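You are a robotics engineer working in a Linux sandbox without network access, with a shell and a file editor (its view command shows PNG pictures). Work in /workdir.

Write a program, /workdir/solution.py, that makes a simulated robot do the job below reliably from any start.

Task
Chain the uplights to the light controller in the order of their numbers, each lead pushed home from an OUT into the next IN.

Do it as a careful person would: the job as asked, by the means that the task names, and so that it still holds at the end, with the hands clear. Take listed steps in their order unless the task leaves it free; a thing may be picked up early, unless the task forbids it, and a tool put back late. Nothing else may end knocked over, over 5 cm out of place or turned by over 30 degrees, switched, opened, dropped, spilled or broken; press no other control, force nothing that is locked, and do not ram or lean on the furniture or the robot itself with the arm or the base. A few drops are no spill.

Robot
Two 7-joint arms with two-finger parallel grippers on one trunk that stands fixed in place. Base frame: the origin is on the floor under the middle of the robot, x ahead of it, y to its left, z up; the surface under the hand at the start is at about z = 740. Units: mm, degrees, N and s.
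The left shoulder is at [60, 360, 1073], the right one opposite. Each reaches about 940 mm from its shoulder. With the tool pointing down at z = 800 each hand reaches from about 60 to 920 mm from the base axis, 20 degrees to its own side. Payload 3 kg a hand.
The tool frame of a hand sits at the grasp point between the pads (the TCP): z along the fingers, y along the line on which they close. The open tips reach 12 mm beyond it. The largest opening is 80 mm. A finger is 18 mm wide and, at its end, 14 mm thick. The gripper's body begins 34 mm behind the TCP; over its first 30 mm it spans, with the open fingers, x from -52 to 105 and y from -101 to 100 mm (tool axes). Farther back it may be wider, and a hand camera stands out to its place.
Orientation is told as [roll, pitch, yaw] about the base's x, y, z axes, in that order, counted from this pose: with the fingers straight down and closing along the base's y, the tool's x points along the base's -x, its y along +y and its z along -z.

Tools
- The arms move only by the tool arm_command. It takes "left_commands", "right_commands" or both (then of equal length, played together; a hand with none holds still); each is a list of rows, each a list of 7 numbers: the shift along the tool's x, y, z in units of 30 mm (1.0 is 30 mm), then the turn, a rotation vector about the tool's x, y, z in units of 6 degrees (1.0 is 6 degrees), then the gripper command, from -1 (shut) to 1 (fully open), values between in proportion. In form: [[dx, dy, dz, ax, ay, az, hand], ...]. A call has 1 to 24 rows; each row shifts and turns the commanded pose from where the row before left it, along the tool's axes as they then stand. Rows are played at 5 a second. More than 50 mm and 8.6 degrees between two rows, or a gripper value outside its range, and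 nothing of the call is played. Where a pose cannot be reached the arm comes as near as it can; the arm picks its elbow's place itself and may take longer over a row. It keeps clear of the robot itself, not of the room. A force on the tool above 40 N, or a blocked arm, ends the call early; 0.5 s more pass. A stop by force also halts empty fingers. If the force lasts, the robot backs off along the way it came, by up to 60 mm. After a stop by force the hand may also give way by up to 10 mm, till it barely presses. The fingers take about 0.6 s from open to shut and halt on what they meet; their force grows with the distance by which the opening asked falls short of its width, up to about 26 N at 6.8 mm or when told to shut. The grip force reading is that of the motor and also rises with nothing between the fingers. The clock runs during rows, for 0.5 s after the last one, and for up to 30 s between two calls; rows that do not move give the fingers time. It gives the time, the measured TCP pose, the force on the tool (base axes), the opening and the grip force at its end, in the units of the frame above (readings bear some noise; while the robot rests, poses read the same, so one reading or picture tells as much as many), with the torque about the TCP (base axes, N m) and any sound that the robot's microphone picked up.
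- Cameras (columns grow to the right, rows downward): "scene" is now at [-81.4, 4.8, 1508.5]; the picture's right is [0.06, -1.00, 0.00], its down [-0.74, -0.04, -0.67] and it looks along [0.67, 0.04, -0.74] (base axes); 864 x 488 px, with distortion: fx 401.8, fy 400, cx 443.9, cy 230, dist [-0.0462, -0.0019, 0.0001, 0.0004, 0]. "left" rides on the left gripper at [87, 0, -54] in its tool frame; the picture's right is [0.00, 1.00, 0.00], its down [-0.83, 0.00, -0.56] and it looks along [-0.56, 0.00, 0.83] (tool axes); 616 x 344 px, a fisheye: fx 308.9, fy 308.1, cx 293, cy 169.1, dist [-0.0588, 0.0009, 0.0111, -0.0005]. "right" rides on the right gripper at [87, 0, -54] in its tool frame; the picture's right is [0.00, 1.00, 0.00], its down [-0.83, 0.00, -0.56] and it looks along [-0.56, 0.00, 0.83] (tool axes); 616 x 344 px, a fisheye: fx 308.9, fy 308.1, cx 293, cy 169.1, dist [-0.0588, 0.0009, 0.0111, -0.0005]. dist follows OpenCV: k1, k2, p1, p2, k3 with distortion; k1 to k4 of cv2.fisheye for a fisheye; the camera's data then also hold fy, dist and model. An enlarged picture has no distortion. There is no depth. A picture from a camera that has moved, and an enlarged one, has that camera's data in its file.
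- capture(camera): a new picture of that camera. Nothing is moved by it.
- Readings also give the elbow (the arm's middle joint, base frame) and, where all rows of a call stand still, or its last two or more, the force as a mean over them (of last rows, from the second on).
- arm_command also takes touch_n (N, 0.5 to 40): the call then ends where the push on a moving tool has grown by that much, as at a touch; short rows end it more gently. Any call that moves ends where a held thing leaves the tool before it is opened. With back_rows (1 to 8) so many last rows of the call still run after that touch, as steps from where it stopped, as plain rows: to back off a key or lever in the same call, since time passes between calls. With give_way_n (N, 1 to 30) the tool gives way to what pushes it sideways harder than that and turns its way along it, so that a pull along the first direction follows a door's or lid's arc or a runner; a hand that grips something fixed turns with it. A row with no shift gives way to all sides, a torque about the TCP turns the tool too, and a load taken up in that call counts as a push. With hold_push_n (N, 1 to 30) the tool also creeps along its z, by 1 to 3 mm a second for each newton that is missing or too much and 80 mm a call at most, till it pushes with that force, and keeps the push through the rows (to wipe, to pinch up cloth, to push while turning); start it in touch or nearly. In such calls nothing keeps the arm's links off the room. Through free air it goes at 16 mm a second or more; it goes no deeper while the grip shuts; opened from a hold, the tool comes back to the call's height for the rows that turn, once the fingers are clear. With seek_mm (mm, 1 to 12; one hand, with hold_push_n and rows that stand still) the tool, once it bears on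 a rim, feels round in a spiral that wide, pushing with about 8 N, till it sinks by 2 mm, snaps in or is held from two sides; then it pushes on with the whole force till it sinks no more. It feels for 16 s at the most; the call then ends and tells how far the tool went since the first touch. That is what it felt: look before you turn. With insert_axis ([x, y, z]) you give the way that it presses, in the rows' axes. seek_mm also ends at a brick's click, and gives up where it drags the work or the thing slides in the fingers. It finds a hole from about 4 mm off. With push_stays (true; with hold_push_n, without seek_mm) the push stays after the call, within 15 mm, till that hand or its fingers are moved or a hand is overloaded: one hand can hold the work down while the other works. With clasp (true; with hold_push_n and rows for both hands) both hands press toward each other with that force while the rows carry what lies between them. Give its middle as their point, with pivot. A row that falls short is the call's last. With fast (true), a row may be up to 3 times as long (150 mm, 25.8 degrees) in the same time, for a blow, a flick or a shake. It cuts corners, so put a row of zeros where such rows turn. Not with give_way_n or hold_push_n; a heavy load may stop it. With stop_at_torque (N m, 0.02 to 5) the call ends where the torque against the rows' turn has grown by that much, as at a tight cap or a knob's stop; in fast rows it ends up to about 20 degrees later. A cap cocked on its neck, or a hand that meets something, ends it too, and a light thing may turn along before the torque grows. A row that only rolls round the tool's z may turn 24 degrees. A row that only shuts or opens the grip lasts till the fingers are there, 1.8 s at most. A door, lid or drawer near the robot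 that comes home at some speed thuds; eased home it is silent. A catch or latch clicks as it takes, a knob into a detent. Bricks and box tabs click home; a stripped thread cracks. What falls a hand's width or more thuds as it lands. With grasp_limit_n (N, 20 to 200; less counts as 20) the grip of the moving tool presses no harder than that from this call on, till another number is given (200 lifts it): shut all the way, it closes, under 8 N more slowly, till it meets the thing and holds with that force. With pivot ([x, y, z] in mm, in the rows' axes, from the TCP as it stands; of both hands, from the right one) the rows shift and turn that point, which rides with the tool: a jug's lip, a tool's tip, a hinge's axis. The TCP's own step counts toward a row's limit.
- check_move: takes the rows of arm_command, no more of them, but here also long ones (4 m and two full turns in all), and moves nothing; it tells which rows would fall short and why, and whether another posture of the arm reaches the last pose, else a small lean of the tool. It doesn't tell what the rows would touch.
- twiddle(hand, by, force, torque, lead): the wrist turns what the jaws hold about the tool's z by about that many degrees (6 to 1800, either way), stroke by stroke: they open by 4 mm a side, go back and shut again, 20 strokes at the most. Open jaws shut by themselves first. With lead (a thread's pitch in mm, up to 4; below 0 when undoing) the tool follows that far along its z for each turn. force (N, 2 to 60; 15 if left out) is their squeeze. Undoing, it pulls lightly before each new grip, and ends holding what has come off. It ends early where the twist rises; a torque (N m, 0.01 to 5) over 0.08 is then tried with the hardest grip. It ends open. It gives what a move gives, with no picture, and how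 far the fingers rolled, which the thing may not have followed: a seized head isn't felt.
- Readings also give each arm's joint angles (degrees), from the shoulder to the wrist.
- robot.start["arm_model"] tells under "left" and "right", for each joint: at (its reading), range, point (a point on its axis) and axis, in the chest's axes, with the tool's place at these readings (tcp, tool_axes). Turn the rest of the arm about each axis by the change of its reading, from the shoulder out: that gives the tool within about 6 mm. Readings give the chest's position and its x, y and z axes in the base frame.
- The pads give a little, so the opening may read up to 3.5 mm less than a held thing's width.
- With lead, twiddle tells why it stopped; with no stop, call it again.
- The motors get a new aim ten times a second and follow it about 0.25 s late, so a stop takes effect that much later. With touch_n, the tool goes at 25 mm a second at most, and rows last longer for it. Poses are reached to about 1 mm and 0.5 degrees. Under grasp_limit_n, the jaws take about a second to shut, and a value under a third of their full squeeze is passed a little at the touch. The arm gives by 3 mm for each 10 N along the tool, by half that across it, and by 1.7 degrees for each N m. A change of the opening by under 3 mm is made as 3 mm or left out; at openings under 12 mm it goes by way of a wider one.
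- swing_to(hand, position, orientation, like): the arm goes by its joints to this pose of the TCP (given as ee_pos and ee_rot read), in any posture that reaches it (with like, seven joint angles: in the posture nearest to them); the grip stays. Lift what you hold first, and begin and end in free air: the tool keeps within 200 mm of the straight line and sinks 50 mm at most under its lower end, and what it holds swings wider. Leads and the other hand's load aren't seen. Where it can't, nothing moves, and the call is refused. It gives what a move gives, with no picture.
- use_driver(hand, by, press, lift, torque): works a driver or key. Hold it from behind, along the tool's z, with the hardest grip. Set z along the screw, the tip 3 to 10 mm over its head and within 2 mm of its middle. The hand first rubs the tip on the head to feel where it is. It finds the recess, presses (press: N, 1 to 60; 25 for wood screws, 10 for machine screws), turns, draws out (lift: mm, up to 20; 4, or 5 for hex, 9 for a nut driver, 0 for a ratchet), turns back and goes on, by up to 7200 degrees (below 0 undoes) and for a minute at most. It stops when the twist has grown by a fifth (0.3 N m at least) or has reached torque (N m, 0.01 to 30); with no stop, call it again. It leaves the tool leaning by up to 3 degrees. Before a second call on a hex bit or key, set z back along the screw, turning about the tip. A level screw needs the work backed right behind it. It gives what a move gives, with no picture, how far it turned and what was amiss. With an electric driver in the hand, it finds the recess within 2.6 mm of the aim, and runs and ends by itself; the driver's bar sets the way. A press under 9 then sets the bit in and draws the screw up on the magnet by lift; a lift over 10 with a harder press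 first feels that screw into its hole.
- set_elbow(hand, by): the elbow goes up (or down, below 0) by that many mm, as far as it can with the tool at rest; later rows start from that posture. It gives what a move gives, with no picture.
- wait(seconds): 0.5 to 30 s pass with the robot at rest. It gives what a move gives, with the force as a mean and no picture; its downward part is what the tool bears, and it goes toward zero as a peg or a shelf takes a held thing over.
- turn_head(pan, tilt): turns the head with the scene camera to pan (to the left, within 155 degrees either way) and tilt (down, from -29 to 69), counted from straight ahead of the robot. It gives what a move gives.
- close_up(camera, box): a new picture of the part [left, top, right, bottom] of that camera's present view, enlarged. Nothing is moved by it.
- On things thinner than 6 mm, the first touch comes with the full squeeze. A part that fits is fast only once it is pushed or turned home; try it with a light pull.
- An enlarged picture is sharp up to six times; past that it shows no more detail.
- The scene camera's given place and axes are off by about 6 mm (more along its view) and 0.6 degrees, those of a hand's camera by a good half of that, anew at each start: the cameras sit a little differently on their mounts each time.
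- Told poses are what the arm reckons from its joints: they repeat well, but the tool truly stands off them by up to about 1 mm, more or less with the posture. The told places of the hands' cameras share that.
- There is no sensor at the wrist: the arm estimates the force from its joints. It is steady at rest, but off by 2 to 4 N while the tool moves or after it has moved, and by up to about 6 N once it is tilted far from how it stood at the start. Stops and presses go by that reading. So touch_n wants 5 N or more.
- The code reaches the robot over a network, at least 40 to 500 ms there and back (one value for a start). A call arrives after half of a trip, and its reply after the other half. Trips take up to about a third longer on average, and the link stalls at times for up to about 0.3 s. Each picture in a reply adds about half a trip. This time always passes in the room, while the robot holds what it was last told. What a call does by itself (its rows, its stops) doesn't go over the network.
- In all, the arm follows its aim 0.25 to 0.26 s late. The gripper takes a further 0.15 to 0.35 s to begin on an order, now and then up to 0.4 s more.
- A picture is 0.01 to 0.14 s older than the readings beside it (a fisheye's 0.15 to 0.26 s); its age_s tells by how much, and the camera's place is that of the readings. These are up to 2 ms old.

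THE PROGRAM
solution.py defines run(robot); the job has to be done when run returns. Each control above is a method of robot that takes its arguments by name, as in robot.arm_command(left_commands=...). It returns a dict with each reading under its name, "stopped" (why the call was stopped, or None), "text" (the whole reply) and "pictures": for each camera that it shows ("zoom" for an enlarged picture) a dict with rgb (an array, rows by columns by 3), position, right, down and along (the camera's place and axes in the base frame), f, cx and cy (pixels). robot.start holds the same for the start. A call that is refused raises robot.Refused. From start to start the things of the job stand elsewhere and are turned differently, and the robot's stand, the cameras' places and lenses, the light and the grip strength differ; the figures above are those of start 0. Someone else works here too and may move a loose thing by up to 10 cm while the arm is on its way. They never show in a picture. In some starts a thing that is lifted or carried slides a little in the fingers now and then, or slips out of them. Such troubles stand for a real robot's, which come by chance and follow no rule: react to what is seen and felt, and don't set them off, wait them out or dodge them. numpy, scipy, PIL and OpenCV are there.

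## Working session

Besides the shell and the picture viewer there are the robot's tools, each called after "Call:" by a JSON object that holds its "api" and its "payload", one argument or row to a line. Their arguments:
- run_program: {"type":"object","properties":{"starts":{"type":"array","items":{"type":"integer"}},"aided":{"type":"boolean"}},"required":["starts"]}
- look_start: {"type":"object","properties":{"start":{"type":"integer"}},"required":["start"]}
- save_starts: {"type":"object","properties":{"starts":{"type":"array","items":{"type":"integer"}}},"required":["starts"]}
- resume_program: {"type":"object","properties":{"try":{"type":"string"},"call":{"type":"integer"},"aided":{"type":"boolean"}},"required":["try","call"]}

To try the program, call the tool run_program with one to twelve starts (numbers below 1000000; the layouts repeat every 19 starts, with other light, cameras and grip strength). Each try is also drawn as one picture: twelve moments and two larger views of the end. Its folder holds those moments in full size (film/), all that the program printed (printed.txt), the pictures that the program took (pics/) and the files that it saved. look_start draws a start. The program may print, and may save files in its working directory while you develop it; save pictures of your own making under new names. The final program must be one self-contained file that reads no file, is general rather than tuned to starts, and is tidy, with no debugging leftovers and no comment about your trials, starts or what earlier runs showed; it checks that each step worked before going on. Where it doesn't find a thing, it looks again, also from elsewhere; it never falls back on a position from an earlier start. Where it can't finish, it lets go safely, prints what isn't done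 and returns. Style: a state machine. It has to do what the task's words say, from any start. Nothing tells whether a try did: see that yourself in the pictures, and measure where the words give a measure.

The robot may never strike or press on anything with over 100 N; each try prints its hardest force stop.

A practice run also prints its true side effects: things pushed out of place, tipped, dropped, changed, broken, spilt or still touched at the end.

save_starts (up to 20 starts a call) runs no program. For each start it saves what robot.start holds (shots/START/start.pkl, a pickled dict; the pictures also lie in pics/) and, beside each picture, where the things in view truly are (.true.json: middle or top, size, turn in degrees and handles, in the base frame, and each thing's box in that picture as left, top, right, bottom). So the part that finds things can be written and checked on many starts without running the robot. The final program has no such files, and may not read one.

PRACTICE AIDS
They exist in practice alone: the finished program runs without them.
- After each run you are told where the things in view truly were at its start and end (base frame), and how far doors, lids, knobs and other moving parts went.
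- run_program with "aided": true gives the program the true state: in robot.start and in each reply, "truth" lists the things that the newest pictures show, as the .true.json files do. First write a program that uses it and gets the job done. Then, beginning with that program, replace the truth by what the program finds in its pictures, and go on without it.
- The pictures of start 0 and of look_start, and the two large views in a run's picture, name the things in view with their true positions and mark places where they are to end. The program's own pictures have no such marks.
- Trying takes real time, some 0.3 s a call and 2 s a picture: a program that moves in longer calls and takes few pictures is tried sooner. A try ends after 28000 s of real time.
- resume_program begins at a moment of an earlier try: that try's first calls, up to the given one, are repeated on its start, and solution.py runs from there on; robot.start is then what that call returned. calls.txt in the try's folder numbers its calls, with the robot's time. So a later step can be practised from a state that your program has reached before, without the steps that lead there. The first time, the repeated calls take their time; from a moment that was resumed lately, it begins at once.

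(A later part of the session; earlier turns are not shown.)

```bash
cd /workdir; mkdir -p dev; cat > dev/base.py <<'EOF'
import numpy as np, cv2, pickle, time
from scipy.spatial.transform import Rotation as Rot
R0=np.diag([-1.,1.,-1.])
def rot_of(rpy): return Rot.from_euler('xyz',rpy,degrees=True).as_matrix()@R0
def rpy_of(R): return Rot.from_matrix(R@R0).as_euler('xyz',degrees=True)
class Bot:
    def __init__(s,robot):
        s.r=robot; s.last=robot.start; s.grip={h:min(1,s.last[h+'_opening']/40-1) for h in('left','right')}
    def pose(s,h): return np.array(s.last[h+'_ee_pos'],float),rot_of(s.last[h+'_ee_rot'])
    def rows(s,h,p,R,step=40,ang=7,n=None):
        p0,Ra=s.pose(h)
        rv=Rot.from_matrix(Ra.T@R).as_rotvec()
        d=np.array(p)-p0
        n=n or max(1,int(np.ceil(max(np.linalg.norm(d)/step,np.degrees(np.linalg.norm(rv))/ang))))
        out=[]
        for i in range(n):
            Ri=Ra@Rot.from_rotvec(rv*i/n).as_matrix()
            out.append([*(Ri.T@d/n/30),*(np.degrees(rv)/n/6),s.grip[h]])
        return [[float(v) for v in r] for r in out]
    def cmd(s,h,rows,**kw):
        for i in range(0,len(rows),24):
            s.last=s.r.arm_command(**{h+'_commands':rows[i:i+24]},**kw)
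            if s.last['stopped']: print('  STOP',s.last['stopped']); break
        return s.last
    def go(s,h,p,R=None,step=40,ang=7,**kw):
        if R is None: R=s.pose(h)[1]
        s.cmd(h,s.rows(h,p,R,step,ang),**kw)
        q,Q=s.pose(h)
        print('go',h,np.round(p,1),'err',np.round(q-p,1),'%.2f'%np.degrees(Rot.from_matrix(Q.T@R).magnitude()),'F',s.last[h+'_ft_force'],'t',s.last['clock'],'J',s.last[h+'_joint angles'])
        return s.last
    def hand(s,h,mm,**kw):
        s.grip[h]=mm/40-1
        s.cmd(h,[[0,0,0,0,0,0,s.grip[h]]],**kw)
        print('hand',h,mm,s.last[h+'_opening'],s.last[h+'_finger_force'])
def save(name,pic):
    cv2.imwrite(name+'.png',pic['rgb'][:,:,::-1]); pickle.dump(pic,open(name+'.pkl','wb'))
def proj(c,P):
    P=np.atleast_2d(P)-c['position']; v=np.stack([P@c['right'],P@c['down'],P@c['along']],1)
    x=v[:,:2]/v[:,2:]; r=np.linalg.norm(x,axis=1)+1e-12; m=c.get('model')
    if m=='fisheye':
        t=np.arctan2(np.linalg.norm(v[:,:2],axis=1),v[:,2]); k=c['dist']
        x=v[:,:2]/np.linalg.norm(v[:,:2],axis=1)[:,None]*(t*(1+k[0]*t**2+k[1]*t**4+k[2]*t**6+k[3]*t**8))[:,None]
    elif m=='radial':
        k=c['dist']; x=x*(1+k[0]*r**2+k[1]*r**4)[:,None]
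    return x*[c['f'],c.get('fy',c['f'])]+[c['cx'],c['cy']]
def zoom(b,cam,pic,P,w):
    u,v=proj(pic,P)[0]; H,W=pic['rgb'].shape[:2]; h=w*H/W
    return b.r.close_up(camera=cam,box=[float(u-w/2),float(v-h/2),float(u+w/2),float(v+h/2)])['pictures']['zoom']
def tilt(yaw,th,flip=False):
    R=Rot.from_euler('z',yaw,degrees=True).as_matrix()@Rot.from_euler('y',-th,degrees=True).as_matrix()@R0
    return R@np.diag([-1.,-1.,1.]) if flip else R
EOF
cat > dev/e1.py <<'EOF'
def run(robot):
    b=Bot(robot)
    sc=robot.start['pictures']['scene']
    z=zoom(b,'scene',sc,[650,200,790],200); save('z_dev',z); print({k:(v if k!='rgb' else v.shape) for k,v in z.items()})
    r=b.go('right',[450,-400,1100]); print(r['text']); print(r.keys(), r['pictures'].keys())
    b.go('left',[577,227,830],tilt(-26,0))
    p=robot.capture(camera='left')['pictures']['left']; save('l1',p)
    z=zoom(b,'left',p,[577,227,747],200); save('l1z',z);print({k:(v if k!='rgb' else v.shape) for k,v in z.items()})
    b.go('left',[560,92,830],tilt(7,20))
    p=robot.capture(camera='left')['pictures']['left']; save('l2',p)
    z=zoom(b,'left',p,[650,85,800],250); save('l2z',z)
    b.go('left',[560,270,830],tilt(0,20))
    p=robot.capture(camera='left')['pictures']['left']; save('l3',p)
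    z=zoom(b,'left',p,[660,270,790],300); save('l3z',z)
    b.go('left',[500,200,1000],tilt(0,0))
    # side view of the left hand from the right camera
    R=np.stack([[0,0,-1.],[-1,0,0],[0,1,0]],1)
    R=Rot.from_euler('x',-34,degrees=True).as_matrix()@R
    R=tilt(90,56)
    b.go('right',[500,-120,1080],R)
    p=robot.capture(camera='right')['pictures']['right']; save('r1',p)
    z=zoom(b,'right',p,[480,200,1060],330); save('r1z',z)
    print(b.last['text'])
    save('s1',robot.capture(camera='scene')['pictures']['scene'])
EOF
cat dev/base.py dev/e1.py > solution.py
```

```text
(no output)
```

Call:
{"api": "run_program", "payload": {
  "starts": [0],
  "aided": true
}}

```text
start 0: the program crashed; ended at 6 s after 8 calls; force stops 0; side effects: none; picture: runs/002_start0/film.png
truly, at the start (base frame, mm): red lead middle [510.0, 377.0, 743.0]; red plug middle [670.0, 415.0, 747.0], turned -116.0 degrees; red plug middle [577.0, 227.0, 747.0], turned -116.0 degrees; blue lead middle [432.0, -5.0, 743.0]; blue plug middle [507.0, 141.0, 747.0], turned -67.0 degrees; blue plug middle [589.0, -52.0, 747.0], turned -67.0 degrees; yellow lead middle [487.0, -342.0, 743.0]; yellow plug middle [567.0, -198.0, 747.0], turned -69.0 degrees; yellow plug middle [644.0, -393.0, 747.0], turned -69.0 degrees; uplight middle [691.0, -236.0, 819.0], turned -84.0 degrees; uplight middle [713.0, 92.0, 819.0], turned -83.0 degrees; uplight middle [718.0, -78.0, 819.0], turned -96.0 degrees; light controller middle [732.0, 290.0, 785.0], turned -90.0 degrees
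truly, at the end (base frame, mm): red lead middle [510.0, 377.0, 743.0]; red plug middle [670.0, 415.0, 747.0], turned -116.0 degrees; red plug middle [577.0, 227.0, 747.0], turned -116.0 degrees; blue lead middle [432.0, -5.0, 743.0]; blue plug middle [507.0, 141.0, 747.0], turned -67.0 degrees; blue plug middle [589.0, -52.0, 747.0], turned -67.0 degrees; yellow lead middle [487.0, -342.0, 743.0]; yellow plug middle [567.0, -198.0, 747.0], turned -69.0 degrees; yellow plug middle [644.0, -393.0, 747.0], turned -69.0 degrees; uplight middle [713.0, 92.0, 819.0], turned -83.0 degrees; uplight middle [718.0, -78.0, 819.0], turned -96.0 degrees; light controller middle [732.0, 290.0, 785.0], turned -90.0 degrees; uplight middle [691.0, -236.0, 819.0], turned -84.0 degrees; wiring chart middle [923.0, 302.0, 873.0], turned -92.0 degrees
 [0.0, 0.0, 0.1]
left_ft_force: [0.5, 0.1, -1.1]
left_ft_torque: [-0.04, 0.06, 0.15]
left_opening: 80.0
left_finger_force: 0.0
left_joint angles: [10.4, -7.9, 6.8, 114.6, 1.0, 73.2, 16.9]
left_elbow: [94.9, 344.0, 1396.9]
right_ee_pos: [449.8, -400.6, 1099.4]
right_ee_rot: [0.2, -0.2, 0.2]
right_ft_force: [1.9, 2.1, -0.3]
right_ft_torque: [-0.15, 0.1, 0.11]
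right_opening: 80.0
right_finger_force: 0.1
right_joint angles: [-0.3, -29.0, -5.2, 143.3, -2.5, 65.5, -4.0]
right_elbow: [-21.9, -367.1, 1388.9]
right joints allow a turn about the tool's z of: [180.0, -260.0]
chest position: [0.0, 0.2, 1073.0]
chest axes: [[1.0, 0.0, -0.0001], [0.0, 1.0, -0.0001], [0.0001, 0.0001, 1.0]]
head pan, tilt: [3.3, 48.0]
dict_keys(['stopped', 'text', 'clock', 'left_ee_pos', 'left_ee_rot', 'left_ft_force', 'left_ft_torque', 'left_opening', 'left_finger_force', 'left_joint angles', 'left_elbow', 'right_ee_pos', 'right_ee_rot', 'right_ft_force', 'right_ft_torque', 'right_opening', 'right_finger_force', 'right_joint angles', 'right_elbow', "right joints allow a turn about the tool's z of", 'chest position', 'chest axes', 'head pan, tilt', 'truth', 'pictures']) dict_keys([])
go left [577 227 830] err [ 0.1 -0.3  0.2] 0.28 F [-1.1, 0.0, -1.2] t 4.0 J [8.8, 21.6, 5.3, 130.4, -4.6, 28.1, -8.4]
{'position': array([499.1, 265.6, 883.1]), 'right': array([0.44  , 0.898 , 0.0034]), 'down': array([ 0.7416, -0.3654,  0.5626]), 'along': array([ 0.5065, -0.2449, -0.8267]), 'f': 894.7, 'cx': 312.8, 'cy': 337.0, 'age_s': 0.167, 'rgb': (616, 616, 3)}
go left [560  92 830] err [0.5 0.1 0.8] 0.53 F [-2.2, -0.7, -0.3] t 6.0 J [51.5, 25.7, -23.1, 133.0, -17.7, 7.6, 56.6]
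Traceback (most recent call last):
  File "solution.py", line 62, in run
    z=zoom(b,'left',p,[650,85,800],250); save('l2z',z)
  File "solution.py", line 48, in zoom
    return b.r.close_up(camera=cam,box=[float(u-w/2),float(v-h/2),float(u+w/2),float(v+h/2)])['pictures']['zoom']
           ~~~~~~~~~~~~^^^^^^^^^^^^^^^^^^^^^^^^^^^^^^^^^^^^^^^^^^^^^^^^^^^^^^^^^^^^^^^^^^^^^^
Refused: 348.64027042826046 is not a number from 0 to 344
```

```bash
cd /workdir; ls -R runs/002_start0 | head -50; cat runs/002_start0/calls.txt | cut -c1-200; head -5 runs/002_start0/printed.txt
python3 - <<'EOF'
import re
s=open('dev/base.py').read()
s=s.replace("h=w*H/W\n","h=min(w,H)\n    u=np.clip(u,w/2,W-w/2); v=np.clip(v,h/2,H-h/2)\n")
open('dev/base.py','w').write(s)
EOF
cat dev/base.py dev/e1.py > solution.py
```

```text
runs/002_start0:
calls.txt
film
film.png
l1.pkl
l1.png
l1z.pkl
l1z.png
l2.pkl
l2.png
pics
printed.txt
solution.py
z_dev.pkl
z_dev.png

runs/002_start0/film:
00_0s.png
01_0s.png
02_0s.png
03_6s.png
04_6s.png
05_6s.png
06_6s.png
07_6s.png
08_6s.png
09_6s.png
10_6s.png
11_6s.png

runs/002_start0/pics:
000_left.json
000_left.png
000_right.json
000_right.png
000_scene.json
000_scene.png
001_zoom.json
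001_zoom.png
004_left.json
004_left.png
005_zoom.json
005_zoom.png
008_left.json
008_left.png
1 0.1 s close_up
2 1.6 s arm_command
3 4.0 s arm_command
4 4.0 s capture
5 4.2 s close_up
6 6.0 s arm_command
7 6.1 s capture
{'position': array([ -81.4,    4.8, 1508.5]), 'right': array([ 0.0581, -0.9983,  0.    ]), 'down': array([-0.742 , -0.0432, -0.669 ]), 'along': array([ 0.6679,  0.0389, -0.7433]), 'f': 1707.7, 'cx': 686.7, 'cy': 361.3, 'age_s': 0.043, 'rgb': (486, 864, 3)}
go right [ 450 -400 1100] err [-0.2 -0.6 -0.6] 0.22 F [1.9, 2.1, -0.3] t 1.6 J [-0.3, -29.0, -5.2, 143.3, -2.5, 65.5, -4.0]
clock: 1.6
left_ee_pos: [554.1, 203.0, 1158.5]
left_ee_rot: [0.0, 0.0, 0.1]
```

Call:
{"api": "run_program", "payload": {
  "starts": [0],
  "aided": true
}}

```text
start 0: the program ran to its end; ended at 14 s after 16 calls; force stops 0; side effects: none; picture: runs/003_start0/film.png
truly, at the start (base frame, mm): red lead middle [510.0, 377.0, 743.0]; red plug middle [670.0, 415.0, 747.0], turned -116.0 degrees; red plug middle [577.0, 227.0, 747.0], turned -116.0 degrees; blue lead middle [432.0, -5.0, 743.0]; blue plug middle [507.0, 141.0, 747.0], turned -67.0 degrees; blue plug middle [589.0, -52.0, 747.0], turned -67.0 degrees; yellow lead middle [487.0, -342.0, 743.0]; yellow plug middle [567.0, -198.0, 747.0], turned -69.0 degrees; yellow plug middle [644.0, -393.0, 747.0], turned -69.0 degrees; uplight middle [691.0, -236.0, 819.0], turned -84.0 degrees; uplight middle [713.0, 92.0, 819.0], turned -83.0 degrees; uplight middle [718.0, -78.0, 819.0], turned -96.0 degrees; light controller middle [732.0, 290.0, 785.0], turned -90.0 degrees
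truly, at the end (base frame, mm): red lead middle [510.0, 377.0, 743.0]; red plug middle [670.0, 415.0, 747.0], turned -116.0 degrees; red plug middle [577.0, 227.0, 747.0], turned -116.0 degrees; blue lead middle [432.0, -5.0, 743.0]; blue plug middle [507.0, 141.0, 747.0], turned -67.0 degrees; blue plug middle [589.0, -52.0, 747.0], turned -67.0 degrees; yellow lead middle [487.0, -342.0, 743.0]; yellow plug middle [567.0, -198.0, 747.0], turned -69.0 degrees; yellow plug middle [644.0, -393.0, 747.0], turned -69.0 degrees; uplight middle [713.0, 92.0, 819.0], turned -83.0 degrees; light controller middle [732.0, 290.0, 785.0], turned -90.0 degrees; uplight middle [718.0, -78.0, 819.0], turned -96.0 degrees; uplight middle [691.0, -236.0, 819.0], turned -84.0 degrees
-0.3]
right_ft_torque: [-0.15, 0.1, 0.11]
right_opening: 80.0
right_finger_force: 0.1
right_joint angles: [-0.3, -29.0, -5.2, 143.3, -2.5, 65.5, -4.0]
right_elbow: [-21.9, -367.1, 1388.9]
right joints allow a turn about the tool's z of: [180.0, -260.0]
chest position: [0.0, 0.2, 1073.0]
chest axes: [[1.0, 0.0, -0.0001], [0.0, 1.0, -0.0001], [0.0001, 0.0001, 1.0]]
head pan, tilt: [3.3, 48.0]
dict_keys(['stopped', 'text', 'clock', 'left_ee_pos', 'left_ee_rot', 'left_ft_force', 'left_ft_torque', 'left_opening', 'left_finger_force', 'left_joint angles', 'left_elbow', 'right_ee_pos', 'right_ee_rot', 'right_ft_force', 'right_ft_torque', 'right_opening', 'right_finger_force', 'right_joint angles', 'right_elbow', "right joints allow a turn about the tool's z of", 'chest position', 'chest axes', 'head pan, tilt', 'truth', 'pictures']) dict_keys([])
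go left [577 227 830] err [ 0.5 -0.2  0.6] 0.32 F [-1.2, -0.1, -0.9] t 4.0 J [8.7, 21.6, 5.4, 130.1, -4.3, 28.7, -8.6]
{'position': array([499.6, 265.5, 884. ]), 'right': array([ 4.388e-01,  8.986e-01, -3.000e-04]), 'down': array([ 0.7458, -0.3639,  0.5581]), 'along': array([ 0.5014, -0.245 , -0.8298]), 'f': 862.8, 'cx': 311.3, 'cy': 339.6, 'age_s': 0.187, 'rgb': (616, 616, 3)}
go left [560  92 830] err [ 0.4  0.1 -0.2] 0.28 F [-2.2, -0.2, -0.3] t 6.0 J [52.8, 26.1, -24.2, 133.0, -17.7, 7.4, 56.7]
go left [560 270 830] err [ 0.1 -0.3 -0.1] 0.19 F [-0.8, -0.3, -2.2] t 7.9 J [21.3, 19.2, -14.5, 145.8, -24.1, -4.8, 32.8]
go left [ 500  200 1000] err [-0.2  0.4 -0.3] 0.20 F [0.9, -0.3, -1.1] t 9.8 J [11.6, -8.4, 8.4, 139.6, 1.6, 48.6, 18.8]
go right [ 500 -120 1080] err [ 0.2 -0.2  0.9] 0.40 F [1.8, -0.4, 0.5] t 13.5 J [58.0, -15.9, -41.1, 140.1, 60.6, 50.8, -113.6]
clock: 13.5
left_ee_pos: [499.8, 200.5, 999.8]
left_ee_rot: [-0.1, 0.0, 0.0]
left_ft_force: [0.7, -1.4, -0.9]
left_ft_torque: [-0.03, 0.07, 0.03]
left_opening: 80.0
left_finger_force: 0.0
left_joint angles: [11.6, -8.3, 8.3, 139.4, 1.7, 48.8, 18.7]
left_elbow: [92.0, 341.0, 1397.3]
right_ee_pos: [500.2, -120.2, 1080.9]
right_ee_rot: [-0.5, -56.2, 90.2]
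right_ft_force: [1.8, -0.4, 0.5]
right_ft_torque: [-0.06, -0.13, 0.24]
right_opening: 80.0
right_finger_force: 0.0
right_joint angles: [58.0, -15.9, -41.1, 140.1, 60.6, 50.8, -113.6]
right_elbow: [92.1, -411.0, 1394.1]
right joints allow a turn about the tool's z of: [230.0, -170.0]
chest position: [0.1, 0.2, 1073.0]
chest axes: [[1.0, 0.0001, 0.0], [-0.0001, 1.0, 0.0], [0.0, 0.0, 1.0]]
head pan, tilt: [3.3, 48.0]
```

```bash
cd /workdir/runs/003_start0; python3 -c "
import cv2,numpy as np
r=lambda n:cv2.imread(n+'.png')
def pad(a,h=616,w=616):
    o=np.zeros((h,w,3),np.uint8); a=a[:h,:w]; o[:a.shape[0],:a.shape[1]]=a; return o
cv2.imwrite('../../v/a.png',np.vstack([np.hstack([pad(r(n),344) for n in('l1','l2','l3')]),np.hstack([pad(r(n)) for n in('l1z','l2z','l3z')])]))
"
```

```text
(no output)
```

View /workdir/v/a.png

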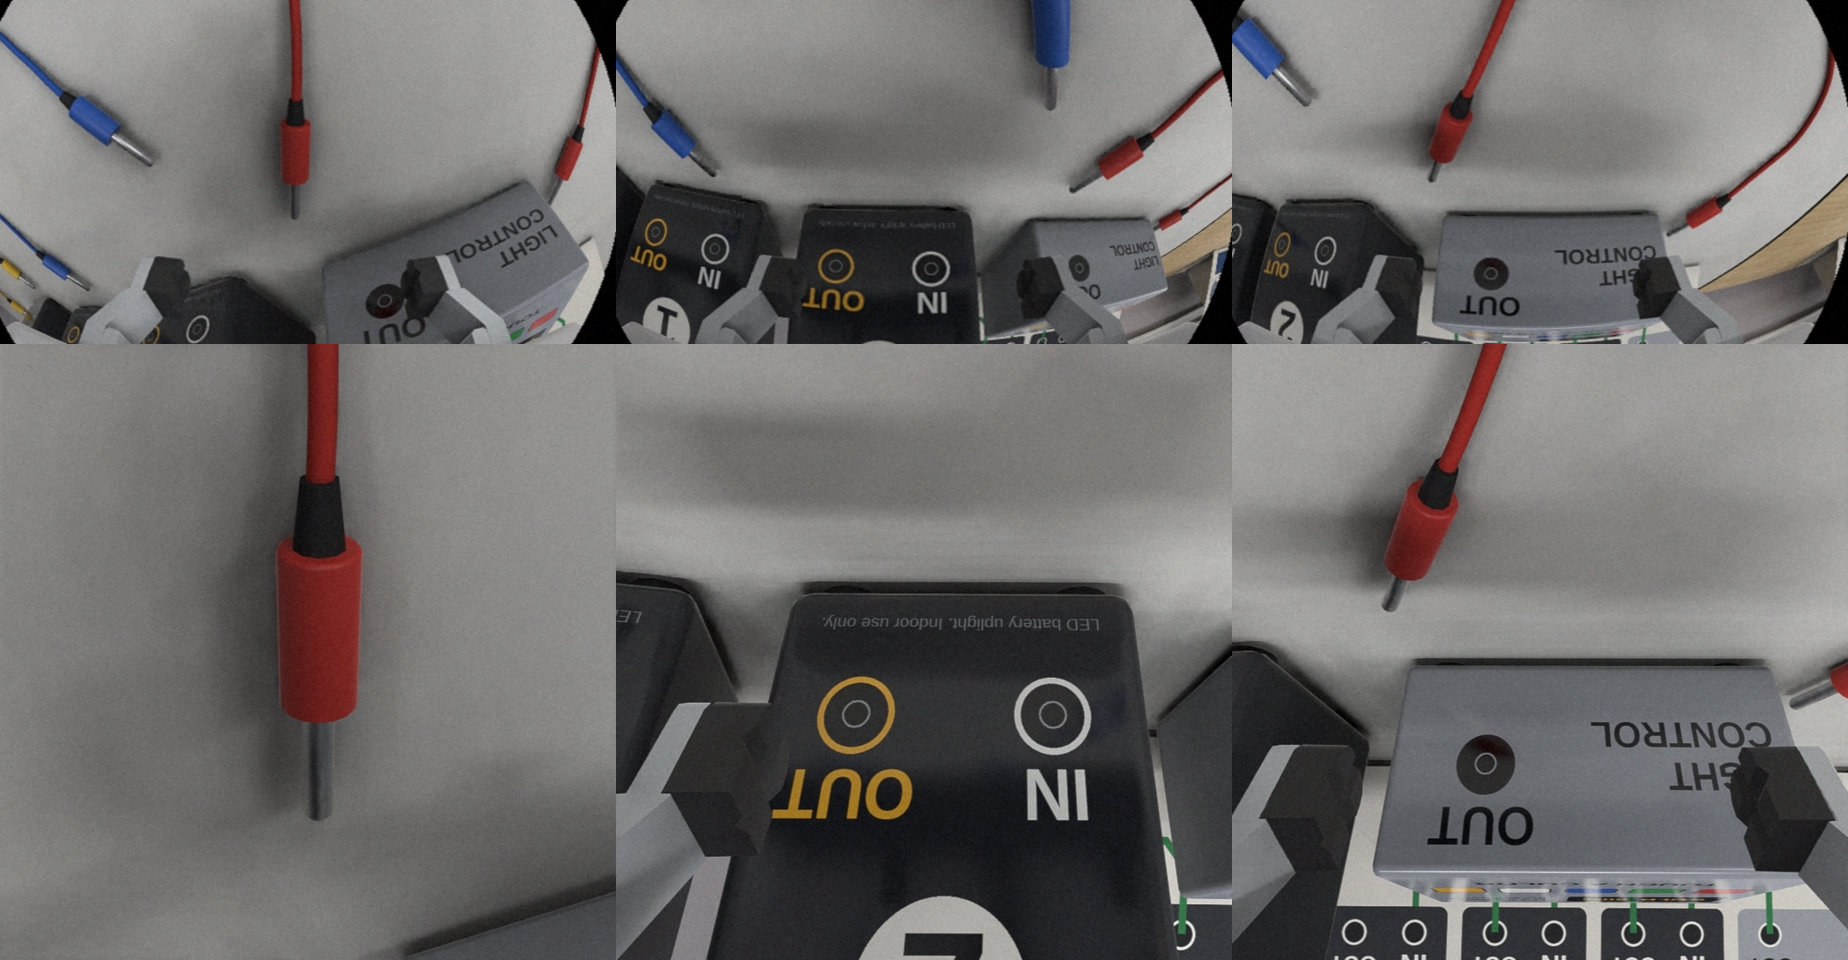

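View /workdir/runs/003_start0/r1z.png

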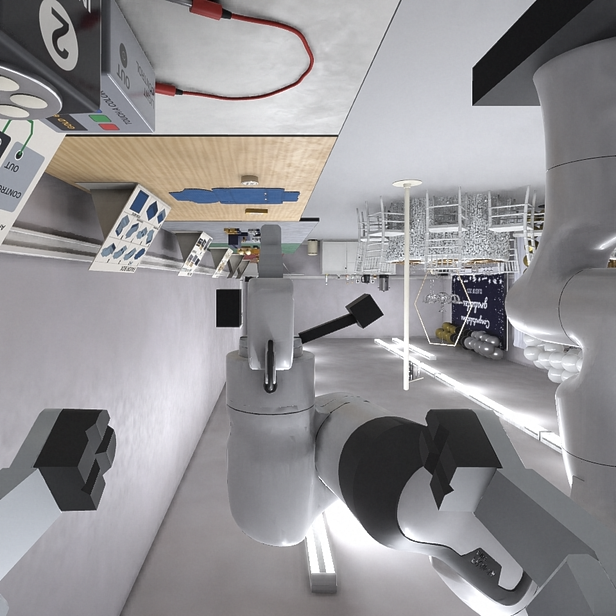

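View /workdir/runs/003_start0/z_dev.png

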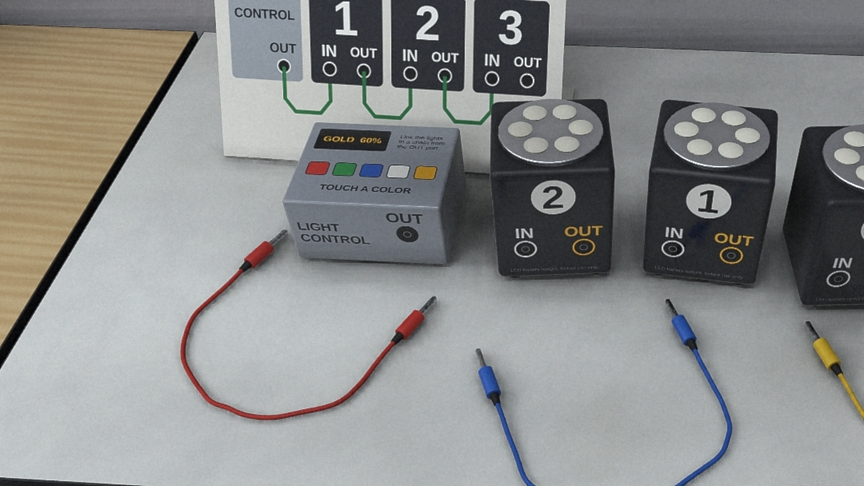

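```bash
cd /workdir; cat > dev/m1.py <<'EOF'
exec(open('dev/base.py').read())
L=lambda n:pickle.load(open(f'runs/003_start0/{n}.pkl','rb'))
def ortho(c,O,U,V,ur,vr,s,grid=10):
    us=np.arange(ur[0],ur[1],1/s); vs=np.arange(vr[0],vr[1],1/s)
    uu,vv=np.meshgrid(us,vs)
    P=np.array(O)+uu.reshape(-1,1)*np.array(U)+vv.reshape(-1,1)*np.array(V)
    q=proj(c,P).astype(np.float32).reshape(*uu.shape,2)
    im=cv2.remap(np.ascontiguousarray(c['rgb'][:,:,::-1]),q[...,0],q[...,1],cv2.INTER_CUBIC)
    if grid:
      for u in range(int(np.ceil(ur[0]/grid))*grid,int(ur[1]),grid):
        x=int((u-ur[0])*s); im[::4,x]=(0,255,0); cv2.putText(im,str(u),(x-8,10),0,.33,(0,255,255))
      for v in range(int(np.ceil(vr[0]/grid))*grid,int(vr[1]),grid):
        y=int((v-vr[0])*s); im[y,::4]=(0,255,0); cv2.putText(im,str(v),(0,y+3),0,.33,(0,255,255))
    return im
if __name__=='__main__':
    a=ortho(L('r1z'),[499.8,200.5,999.8],[-1,0,0],[0,0,-1],(-90,130),(-220,30),2.6,20)
    t=np.radians(-26)
    b=ortho(L('l1z'),[577,227,747.5],[-np.sin(t),np.cos(t),0],[np.cos(t),np.sin(t),0],(-20,20),(-45,45),650/90,5)
    t=np.radians(7); n=np.array([np.cos(t),np.sin(t),0]); r=np.array([np.sin(t),-np.cos(t),0])
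    c=ortho(L('l2z'),np.array([713,92,740])-62.5*n,r,[0,0,-1],(-70,70),(-120,10),5,10)
    d=ortho(L('l3z'),[732-70,290,740],[0,-1,0],[0,0,-1],(-100,100),(-100,30),5,10)
    cv2.imwrite('v/a.png',np.hstack([a[:650],b[:650],c[:650]]));cv2.imwrite('v/b.png',d)
EOF
python3 dev/m1.py
```

```text
(no output)
```

View /workdir/v/a.png

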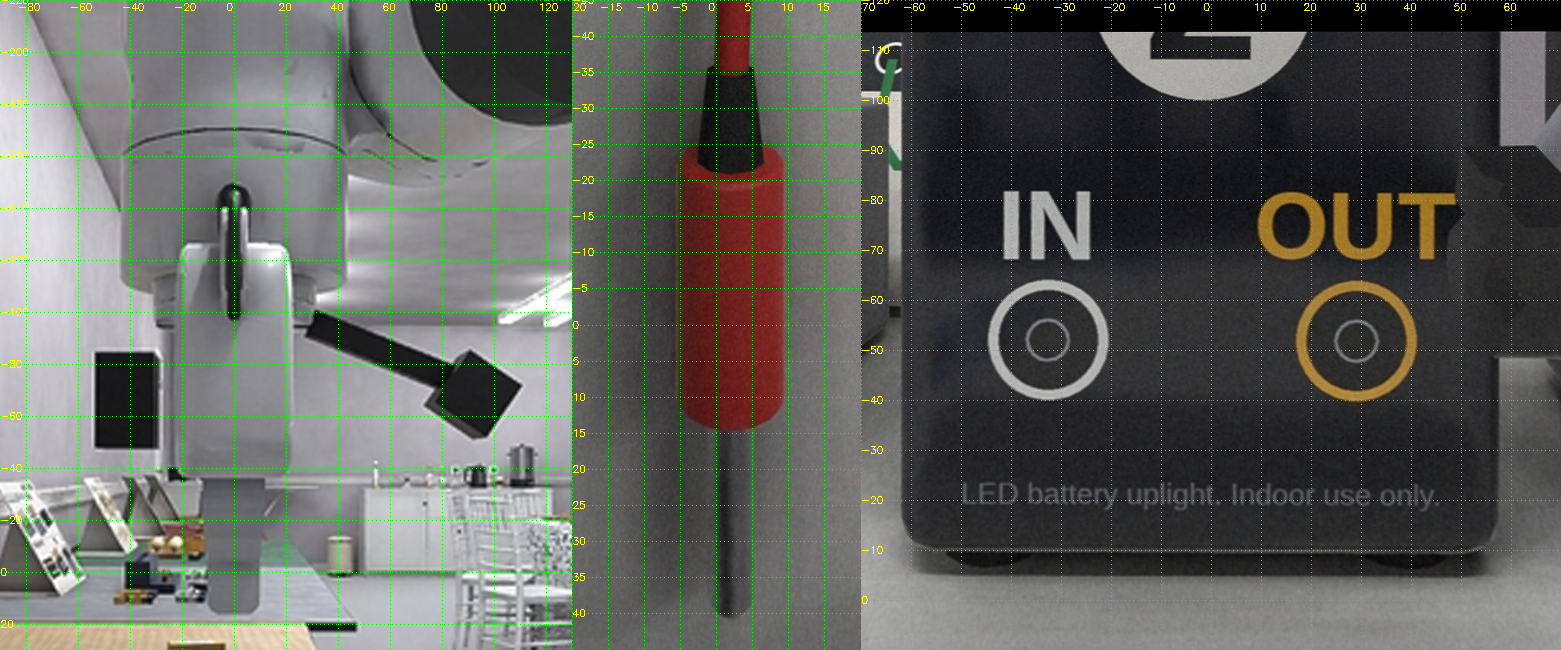

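View /workdir/v/b.png

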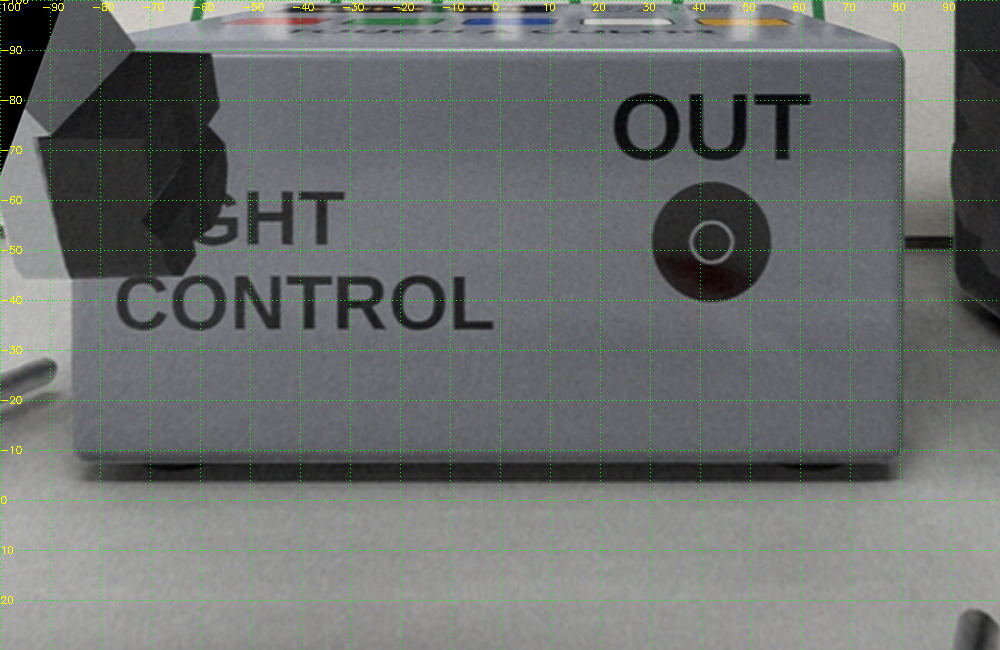

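```bash
cd /workdir; cat > dev/lay.py <<'EOF'
import json,numpy as np,cv2,pickle
def layout(i):
    T={}
    for c in('scene','left','right'):
        for a in json.load(open(f'/workdir/shots/{i}/pics/000_{c}.true.json'))['things']:
            T[(a['name'],tuple(a['centre']))]=a
    T=list(T.values())
    dev=sorted([a for a in T if a['name'] in('uplight','light controller')],key=lambda a:-a['centre'][1])
    return dev,[a for a in T if 'plug' in a['name']],[a for a in T if 'lead' in a['name']],[a for a in T if 'chart' in a['name']]
if __name__=='__main__':
  tiles=[]
  for i in range(19):
    dev,pl,ld,ch=layout(i)
    print(i,[(int(a['centre'][0]),int(a['centre'][1]),int(a['yaw']+90)) for a in dev],[(a['centre'],a['size'],a['yaw']) for a in ch])
    im=np.full((260,460,3),255,np.uint8); s=.4
    px=lambda p:(int(230-(p[1]-20)*s),int(260-(p[0]-380)*s))
    for a in dev:
        t=np.radians(a['yaw']); u=np.array([np.cos(t),np.sin(t)]); v=np.array([-u[1],u[0]])
        c=np.array(a['centre'][:2]); w,d=a['size'][0]/2,a['size'][1]/2
        cv2.polylines(im,[np.array([px(c+u*w*x+v*d*y) for x,y in((1,1),(1,-1),(-1,-1),(-1,1))])],True,(0,0,0))
    for a in pl:
        t=np.radians(a['yaw']+90); u=np.array([np.cos(t),np.sin(t)]); c=np.array(a['centre'][:2])
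        cv2.line(im,px(c-37*u),px(c+37*u),{'r':(0,0,255),'b':(255,0,0),'y':(0,200,220)}[a['name'][0]],4)
    cv2.putText(im,str(i),(5,20),0,.7,(0,0,255),2); cv2.rectangle(im,(0,0),(459,259),(200,200,200))
    tiles.append(im)
  tiles.append(tiles[0]*0)
  cv2.imwrite('v/a.png',np.vstack([np.hstack(tiles[j:j+4]) for j in range(0,20,4)]))
EOF
python3 dev/lay.py
```

```text
0 [(732, 290, 0), (713, 92, 7), (718, -78, -6), (691, -236, 6)] []
1 [(807, 195, 1), (803, 9, 8), (787, -160, -20), (800, -341, -3)] []
2 [(727, -274, -2)] []
3 [(809, -287, -15)] []
4 [(786, 178, -4), (807, -1, 3), (772, -153, -9), (850, -334, -4)] []
5 [(801, 236, 4), (770, 35, 2), (749, -299, 1)] []
6 [(756, 198, -1), (774, 40, 7), (832, -142, -23)] []
7 [(736, 287, 3), (719, 93, 8), (718, -60, -1), (830, -214, 8)] []
8 [(832, 369, 8), (838, 155, -2)] []
9 [(740, 290, -1), (719, 101, 0), (741, -48, -5), (705, -221, 0)] []
10 [(786, 306, 0), (795, 96, -5), (808, -61, -8), (802, -211, 1)] []
11 [] []
12 [(822, 261, 6), (818, 77, -1), (857, -226, 4)] []
13 [] []
14 [(730, 359, 6), (754, 186, 2), (763, 35, 3), (736, -161, -17)] []
15 [(814, -65, 3), (885, -258, -25)] []
16 [(771, 222, 5), (789, 46, 7), (783, -110, 2), (789, -297, -2)] []
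17 [(834, 261, 5), (840, 44, -9)] []
18 [(727, 349, -5), (737, 163, 10), (731, -11, -12), (747, -197, -13)] []
```

View /workdir/v/a.png

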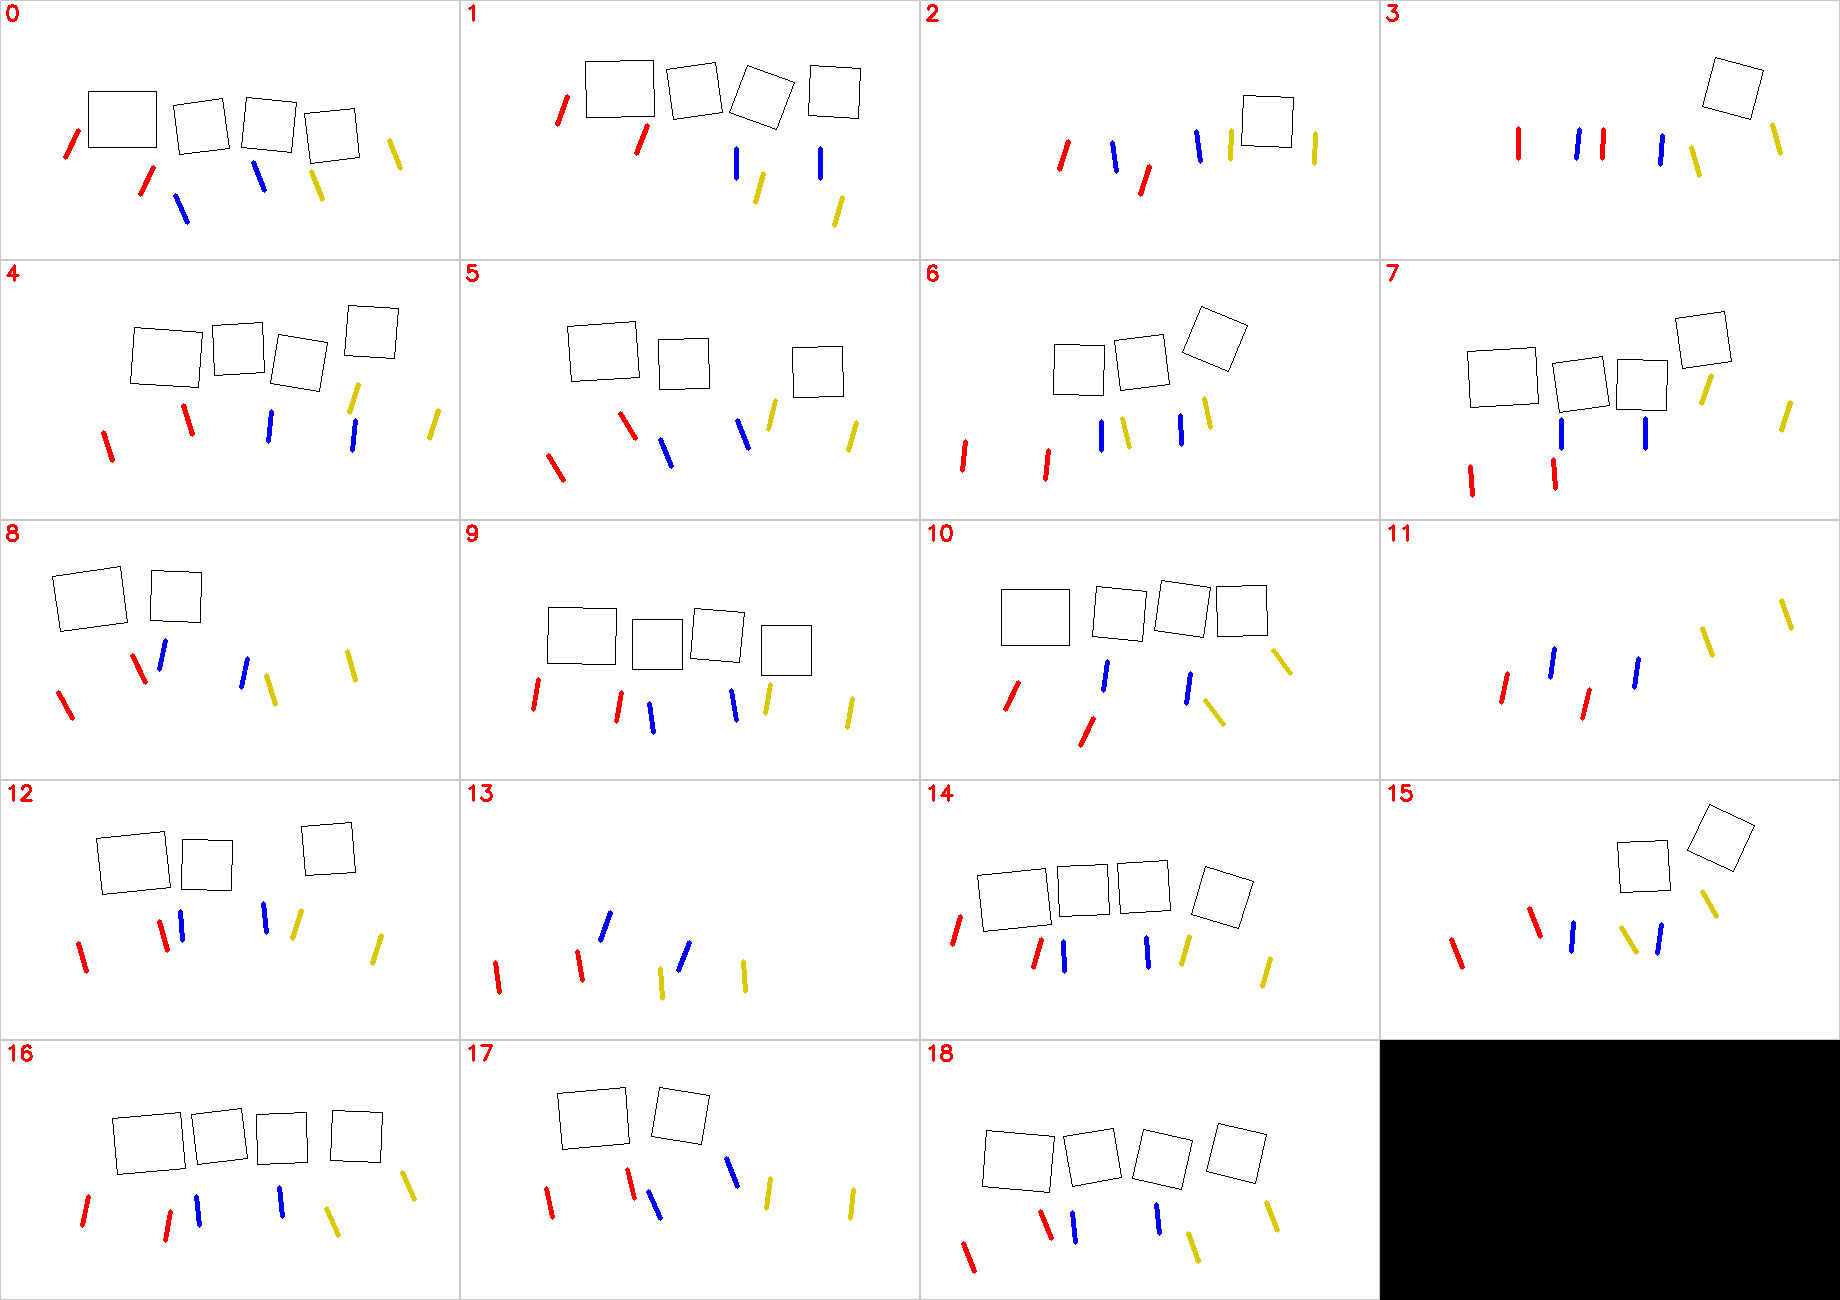

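```bash
cd /workdir; cat >> dev/base.py <<'EOF'
def cap(b,cam): return b.r.capture(camera=cam)['pictures'][cam]
def unit(yaw): t=np.radians(yaw); return np.array([np.cos(t),np.sin(t),0.])
UP=np.array([0,0,1.])
def look_pose(eye,target,up=UP):
    """tool pose that puts the hand camera at eye, looking at target; the fingers lie on the side 'up'"""
    a=np.array(target,float)-eye; a/=np.linalg.norm(a)
    d=np.array(up,float)-a*(a@up); d/=np.linalg.norm(d); r=np.cross(d,a)
    C=np.array([[0,1,0],[-.8272,0,-.5618],[-.5618,0,.8272]])
    R=np.stack([r,d,a],1)@C
    return np.array(eye)-R@np.array([87,0,-54.]),R
EOF
cat > dev/e2.py <<'EOF'
def run(robot):
    b=Bot(robot)
    u=unit(23); c=np.array([589,-52,747.5]); R=tilt(23,30)
    g=c-19*u; g[2]=755.5
    b.go('left',[450,350,1050]); b.hand('right',36)
    b.go('right',g-20*u+60*UP,R)
    p=cap(b,'right'); save('a0',p); save('a0z',zoom(b,'right',p,c,200))
    b.go('right',g,R,step=15)
    p=cap(b,'right'); save('a1',p)
    b.hand('right',0)
    print(b.last['text'])
    p=cap(b,'right'); save('a2',p); save('a2z',zoom(b,'right',p,c,150))
    b.go('right',g-40*u+50*UP,R,step=15)
    n=unit(-6); S=np.array([718,-78,790])-62.5*n-31*unit(84)
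    R=tilt(-6,30)
    b.go('right',S-90*n+8*UP,R,step=15)
    p=cap(b,'right'); save('a3',p); save('a3z',zoom(b,'right',p,S,150))
    e,Q=look_pose(S-60*n+[0,260,90],S-60*n)
    b.go('left',e+[0,0,100],Q); b.go('left',e,Q)
    p=cap(b,'left'); save('a4',p); save('a4z',zoom(b,'left',p,S-60*n,150))
    p=cap(b,'scene'); save('a5',p); save('a5z',zoom(b,'scene',p,S-60*n,150))
    print(b.last['truth'])
EOF
cat dev/base.py dev/e2.py > solution.py
cat > dev/mont.py <<'EOF'
import sys,cv2,numpy as np,os
# mont.py dir cols size names...
d,cols,sz=sys.argv[1],int(sys.argv[2]),int(sys.argv[3]); ims=[]
for n in sys.argv[4:]:
    a=cv2.imread(os.path.join(d,n if n.endswith('.png') else n+'.png'))
    s=sz/a.shape[1]; a=cv2.resize(a,None,fx=s,fy=s,interpolation=cv2.INTER_AREA if s<1 else cv2.INTER_CUBIC)[:,:sz]
    cv2.putText(a,os.path.basename(n),(4,16),0,.5,(0,255,0),1); ims.append(a)
rows=[]
for i in range(0,len(ims),cols):
    r=ims[i:i+cols]; h=max(a.shape[0] for a in r); o=np.zeros((h,cols*sz,3),np.uint8)
    for j,a in enumerate(r): o[:a.shape[0],j*sz:j*sz+a.shape[1]]=a
    rows.append(o)
cv2.imwrite('/workdir/v/a.png',np.vstack(rows))
EOF
```

```text
(no output)
```

Call:
{"api": "run_program", "payload": {
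  "starts": [0],
  "aided": true
}}

```text
start 0: the program ran to its end; ended at 20 s after 20 calls; force stops 0; side effects: up blue lead b is still touched; up is still touched; picture: runs/004_start0/film.png
truly, at the start (base frame, mm): red lead middle [510.0, 377.0, 743.0]; red plug middle [670.0, 415.0, 747.0], turned -116.0 degrees; red plug middle [577.0, 227.0, 747.0], turned -116.0 degrees; blue lead middle [432.0, -5.0, 743.0]; blue plug middle [507.0, 141.0, 747.0], turned -67.0 degrees; blue plug middle [589.0, -52.0, 747.0], turned -67.0 degrees; yellow lead middle [487.0, -342.0, 743.0]; yellow plug middle [567.0, -198.0, 747.0], turned -69.0 degrees; yellow plug middle [644.0, -393.0, 747.0], turned -69.0 degrees; uplight middle [691.0, -236.0, 819.0], turned -84.0 degrees; uplight middle [713.0, 92.0, 819.0], turned -83.0 degrees; uplight middle [718.0, -78.0, 819.0], turned -96.0 degrees; light controller middle [732.0, 290.0, 785.0], turned -90.0 degrees
truly, at the end (base frame, mm): red lead middle [510.0, 377.0, 743.0]; red plug middle [670.0, 415.0, 747.0], turned -116.0 degrees; red plug middle [577.0, 227.0, 747.0], turned -116.0 degrees; blue lead middle [425.0, -5.0, 755.0]; blue plug middle [507.0, 141.0, 748.0], turned -67.0 degrees; blue plug middle [584.0, -96.0, 790.0], turned -96.0 degrees; yellow lead middle [487.0, -342.0, 743.0]; yellow plug middle [567.0, -198.0, 747.0], turned -69.0 degrees; yellow plug middle [644.0, -393.0, 747.0], turned -69.0 degrees; uplight middle [713.0, 92.0, 819.0], turned -83.0 degrees; uplight middle [718.0, -78.0, 819.0], turned -96.0 degrees; uplight middle [691.0, -236.0, 819.0], turned -84.0 degrees; light controller middle [732.0, 290.0, 785.0], turned -90.0 degrees; wiring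 chart middle [923.0, 302.0, 873.0], turned -92.0 degrees
-36.4, -22.1, 50.5]
go right [563.1 -92.9 798. ] err [0.1 0.3 0.9] 0.53 F [1.0, -0.7, 0.7] t 14.0 J [70.0, 38.5, -40.2, 134.4, -16.5, -7.6, 63.5]
go left [592.9  62.  988.7] err [ 0.3 -0.1  0.3] 0.48 F [0.2, -0.2, -1.5] t 17.9 J [29.7, 12.4, -7.0, 119.6, 52.7, 46.1, -104.5]
go left [592.9  62.  888.7] err [ 0.3 -0.8  0.7] 0.63 F [-1.9, -2.0, 2.5] t 19.1 J [29.2, 22.9, -5.1, 119.5, 64.6, 39.3, -117.9]
[{'name': 'red lead', 'centre': [510.0, 377.0, 743.0], 'corners': [[448.0, 334.0, 742.0], [546.0, 242.0, 747.0], [638.0, 431.0, 747.0], [521.0, 459.0, 742.0]], 'top_z': 747.0}, {'name': 'red plug', 'centre': [670.0, 415.0, 747.0], 'size': [15.0, 15.0, 74.0], 'yaw': -116.0, 'tilt': 90, 'foot_top_z': [740.0, 755.0]}, {'name': 'red plug', 'centre': [577.0, 227.0, 747.0], 'size': [15.0, 15.0, 74.0], 'yaw': -116.0, 'tilt': 90, 'foot_top_z': [740.0, 755.0]}, {'name': 'blue lead', 'centre': [425.0, -5.0, 755.0], 'corners': [[378.0, 77.0, 742.0], [426.0, -88.0, 760.0], [549.0, -92.0, 790.0], [475.0, 128.0, 747.0]], 'top_z': 790.0}, {'name': 'blue plug', 'centre': [507.0, 141.0, 748.0], 'size': [15.0, 15.0, 74.0], 'yaw': -67.0, 'tilt': 90, 'foot_top_z': [740.0, 756.0]}, {'name': 'blue plug', 'centre': [584.0, -95.0, 790.0], 'size': [15.0, 15.0, 74.0], 'yaw': -96.0, 'tilt': 90, 'foot_top_z': [782.0, 798.0]}, {'name': 'yellow lead', 'centre': [487.0, -342.0, 743.0], 'corners': [[438.0, -260.0, 742.0], [485.0, -424.0, 742.0], [611.0, -406.0, 747.0], [534.0, -210.0, 747.0]], 'top_z': 747.0}, {'name': 'yellow plug', 'centre': [567.0, -198.0, 747.0], 'size': [15.0, 15.0, 74.0], 'yaw': -69.0, 'tilt': 90, 'foot_top_z': [740.0, 755.0]}, {'name': 'yellow plug', 'centre': [644.0, -393.0, 747.0], 'size': [15.0, 15.0, 74.0], 'yaw': -69.0,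 'tilt': 90, 'foot_top_z': [740.0, 755.0]}, {'name': 'uplight', 'centre': [713.0, 92.0, 819.0], 'size': [125.0, 125.0, 159.0], 'yaw': -83.0, 'tilt': 0, 'foot_top_z': [740.0, 899.0]}, {'name': 'uplight', 'centre': [718.0, -78.0, 819.0], 'size': [125.0, 125.0, 159.0], 'yaw': -96.0, 'tilt': 0, 'foot_top_z': [740.0, 899.0]}, {'name': 'uplight', 'centre': [691.0, -236.0, 819.0], 'size': [125.0, 125.0, 159.0], 'yaw': -84.0, 'tilt': 0, 'foot_top_z': [740.0, 899.0]}, {'name': 'light controller', 'centre': [732.0, 290.0, 785.0], 'size': [170.0, 140.0, 90.0], 'yaw': -90.0, 'tilt': 0, 'foot_top_z': [740.0, 830.0]}, {'name': 'wiring chart', 'centre': [923.0, 302.0, 873.0], 'size': [420.0, 193.0, 265.0], 'yaw': -92.0, 'tilt': 0, 'foot_top_z': [740.0, 1005.0]}]
```

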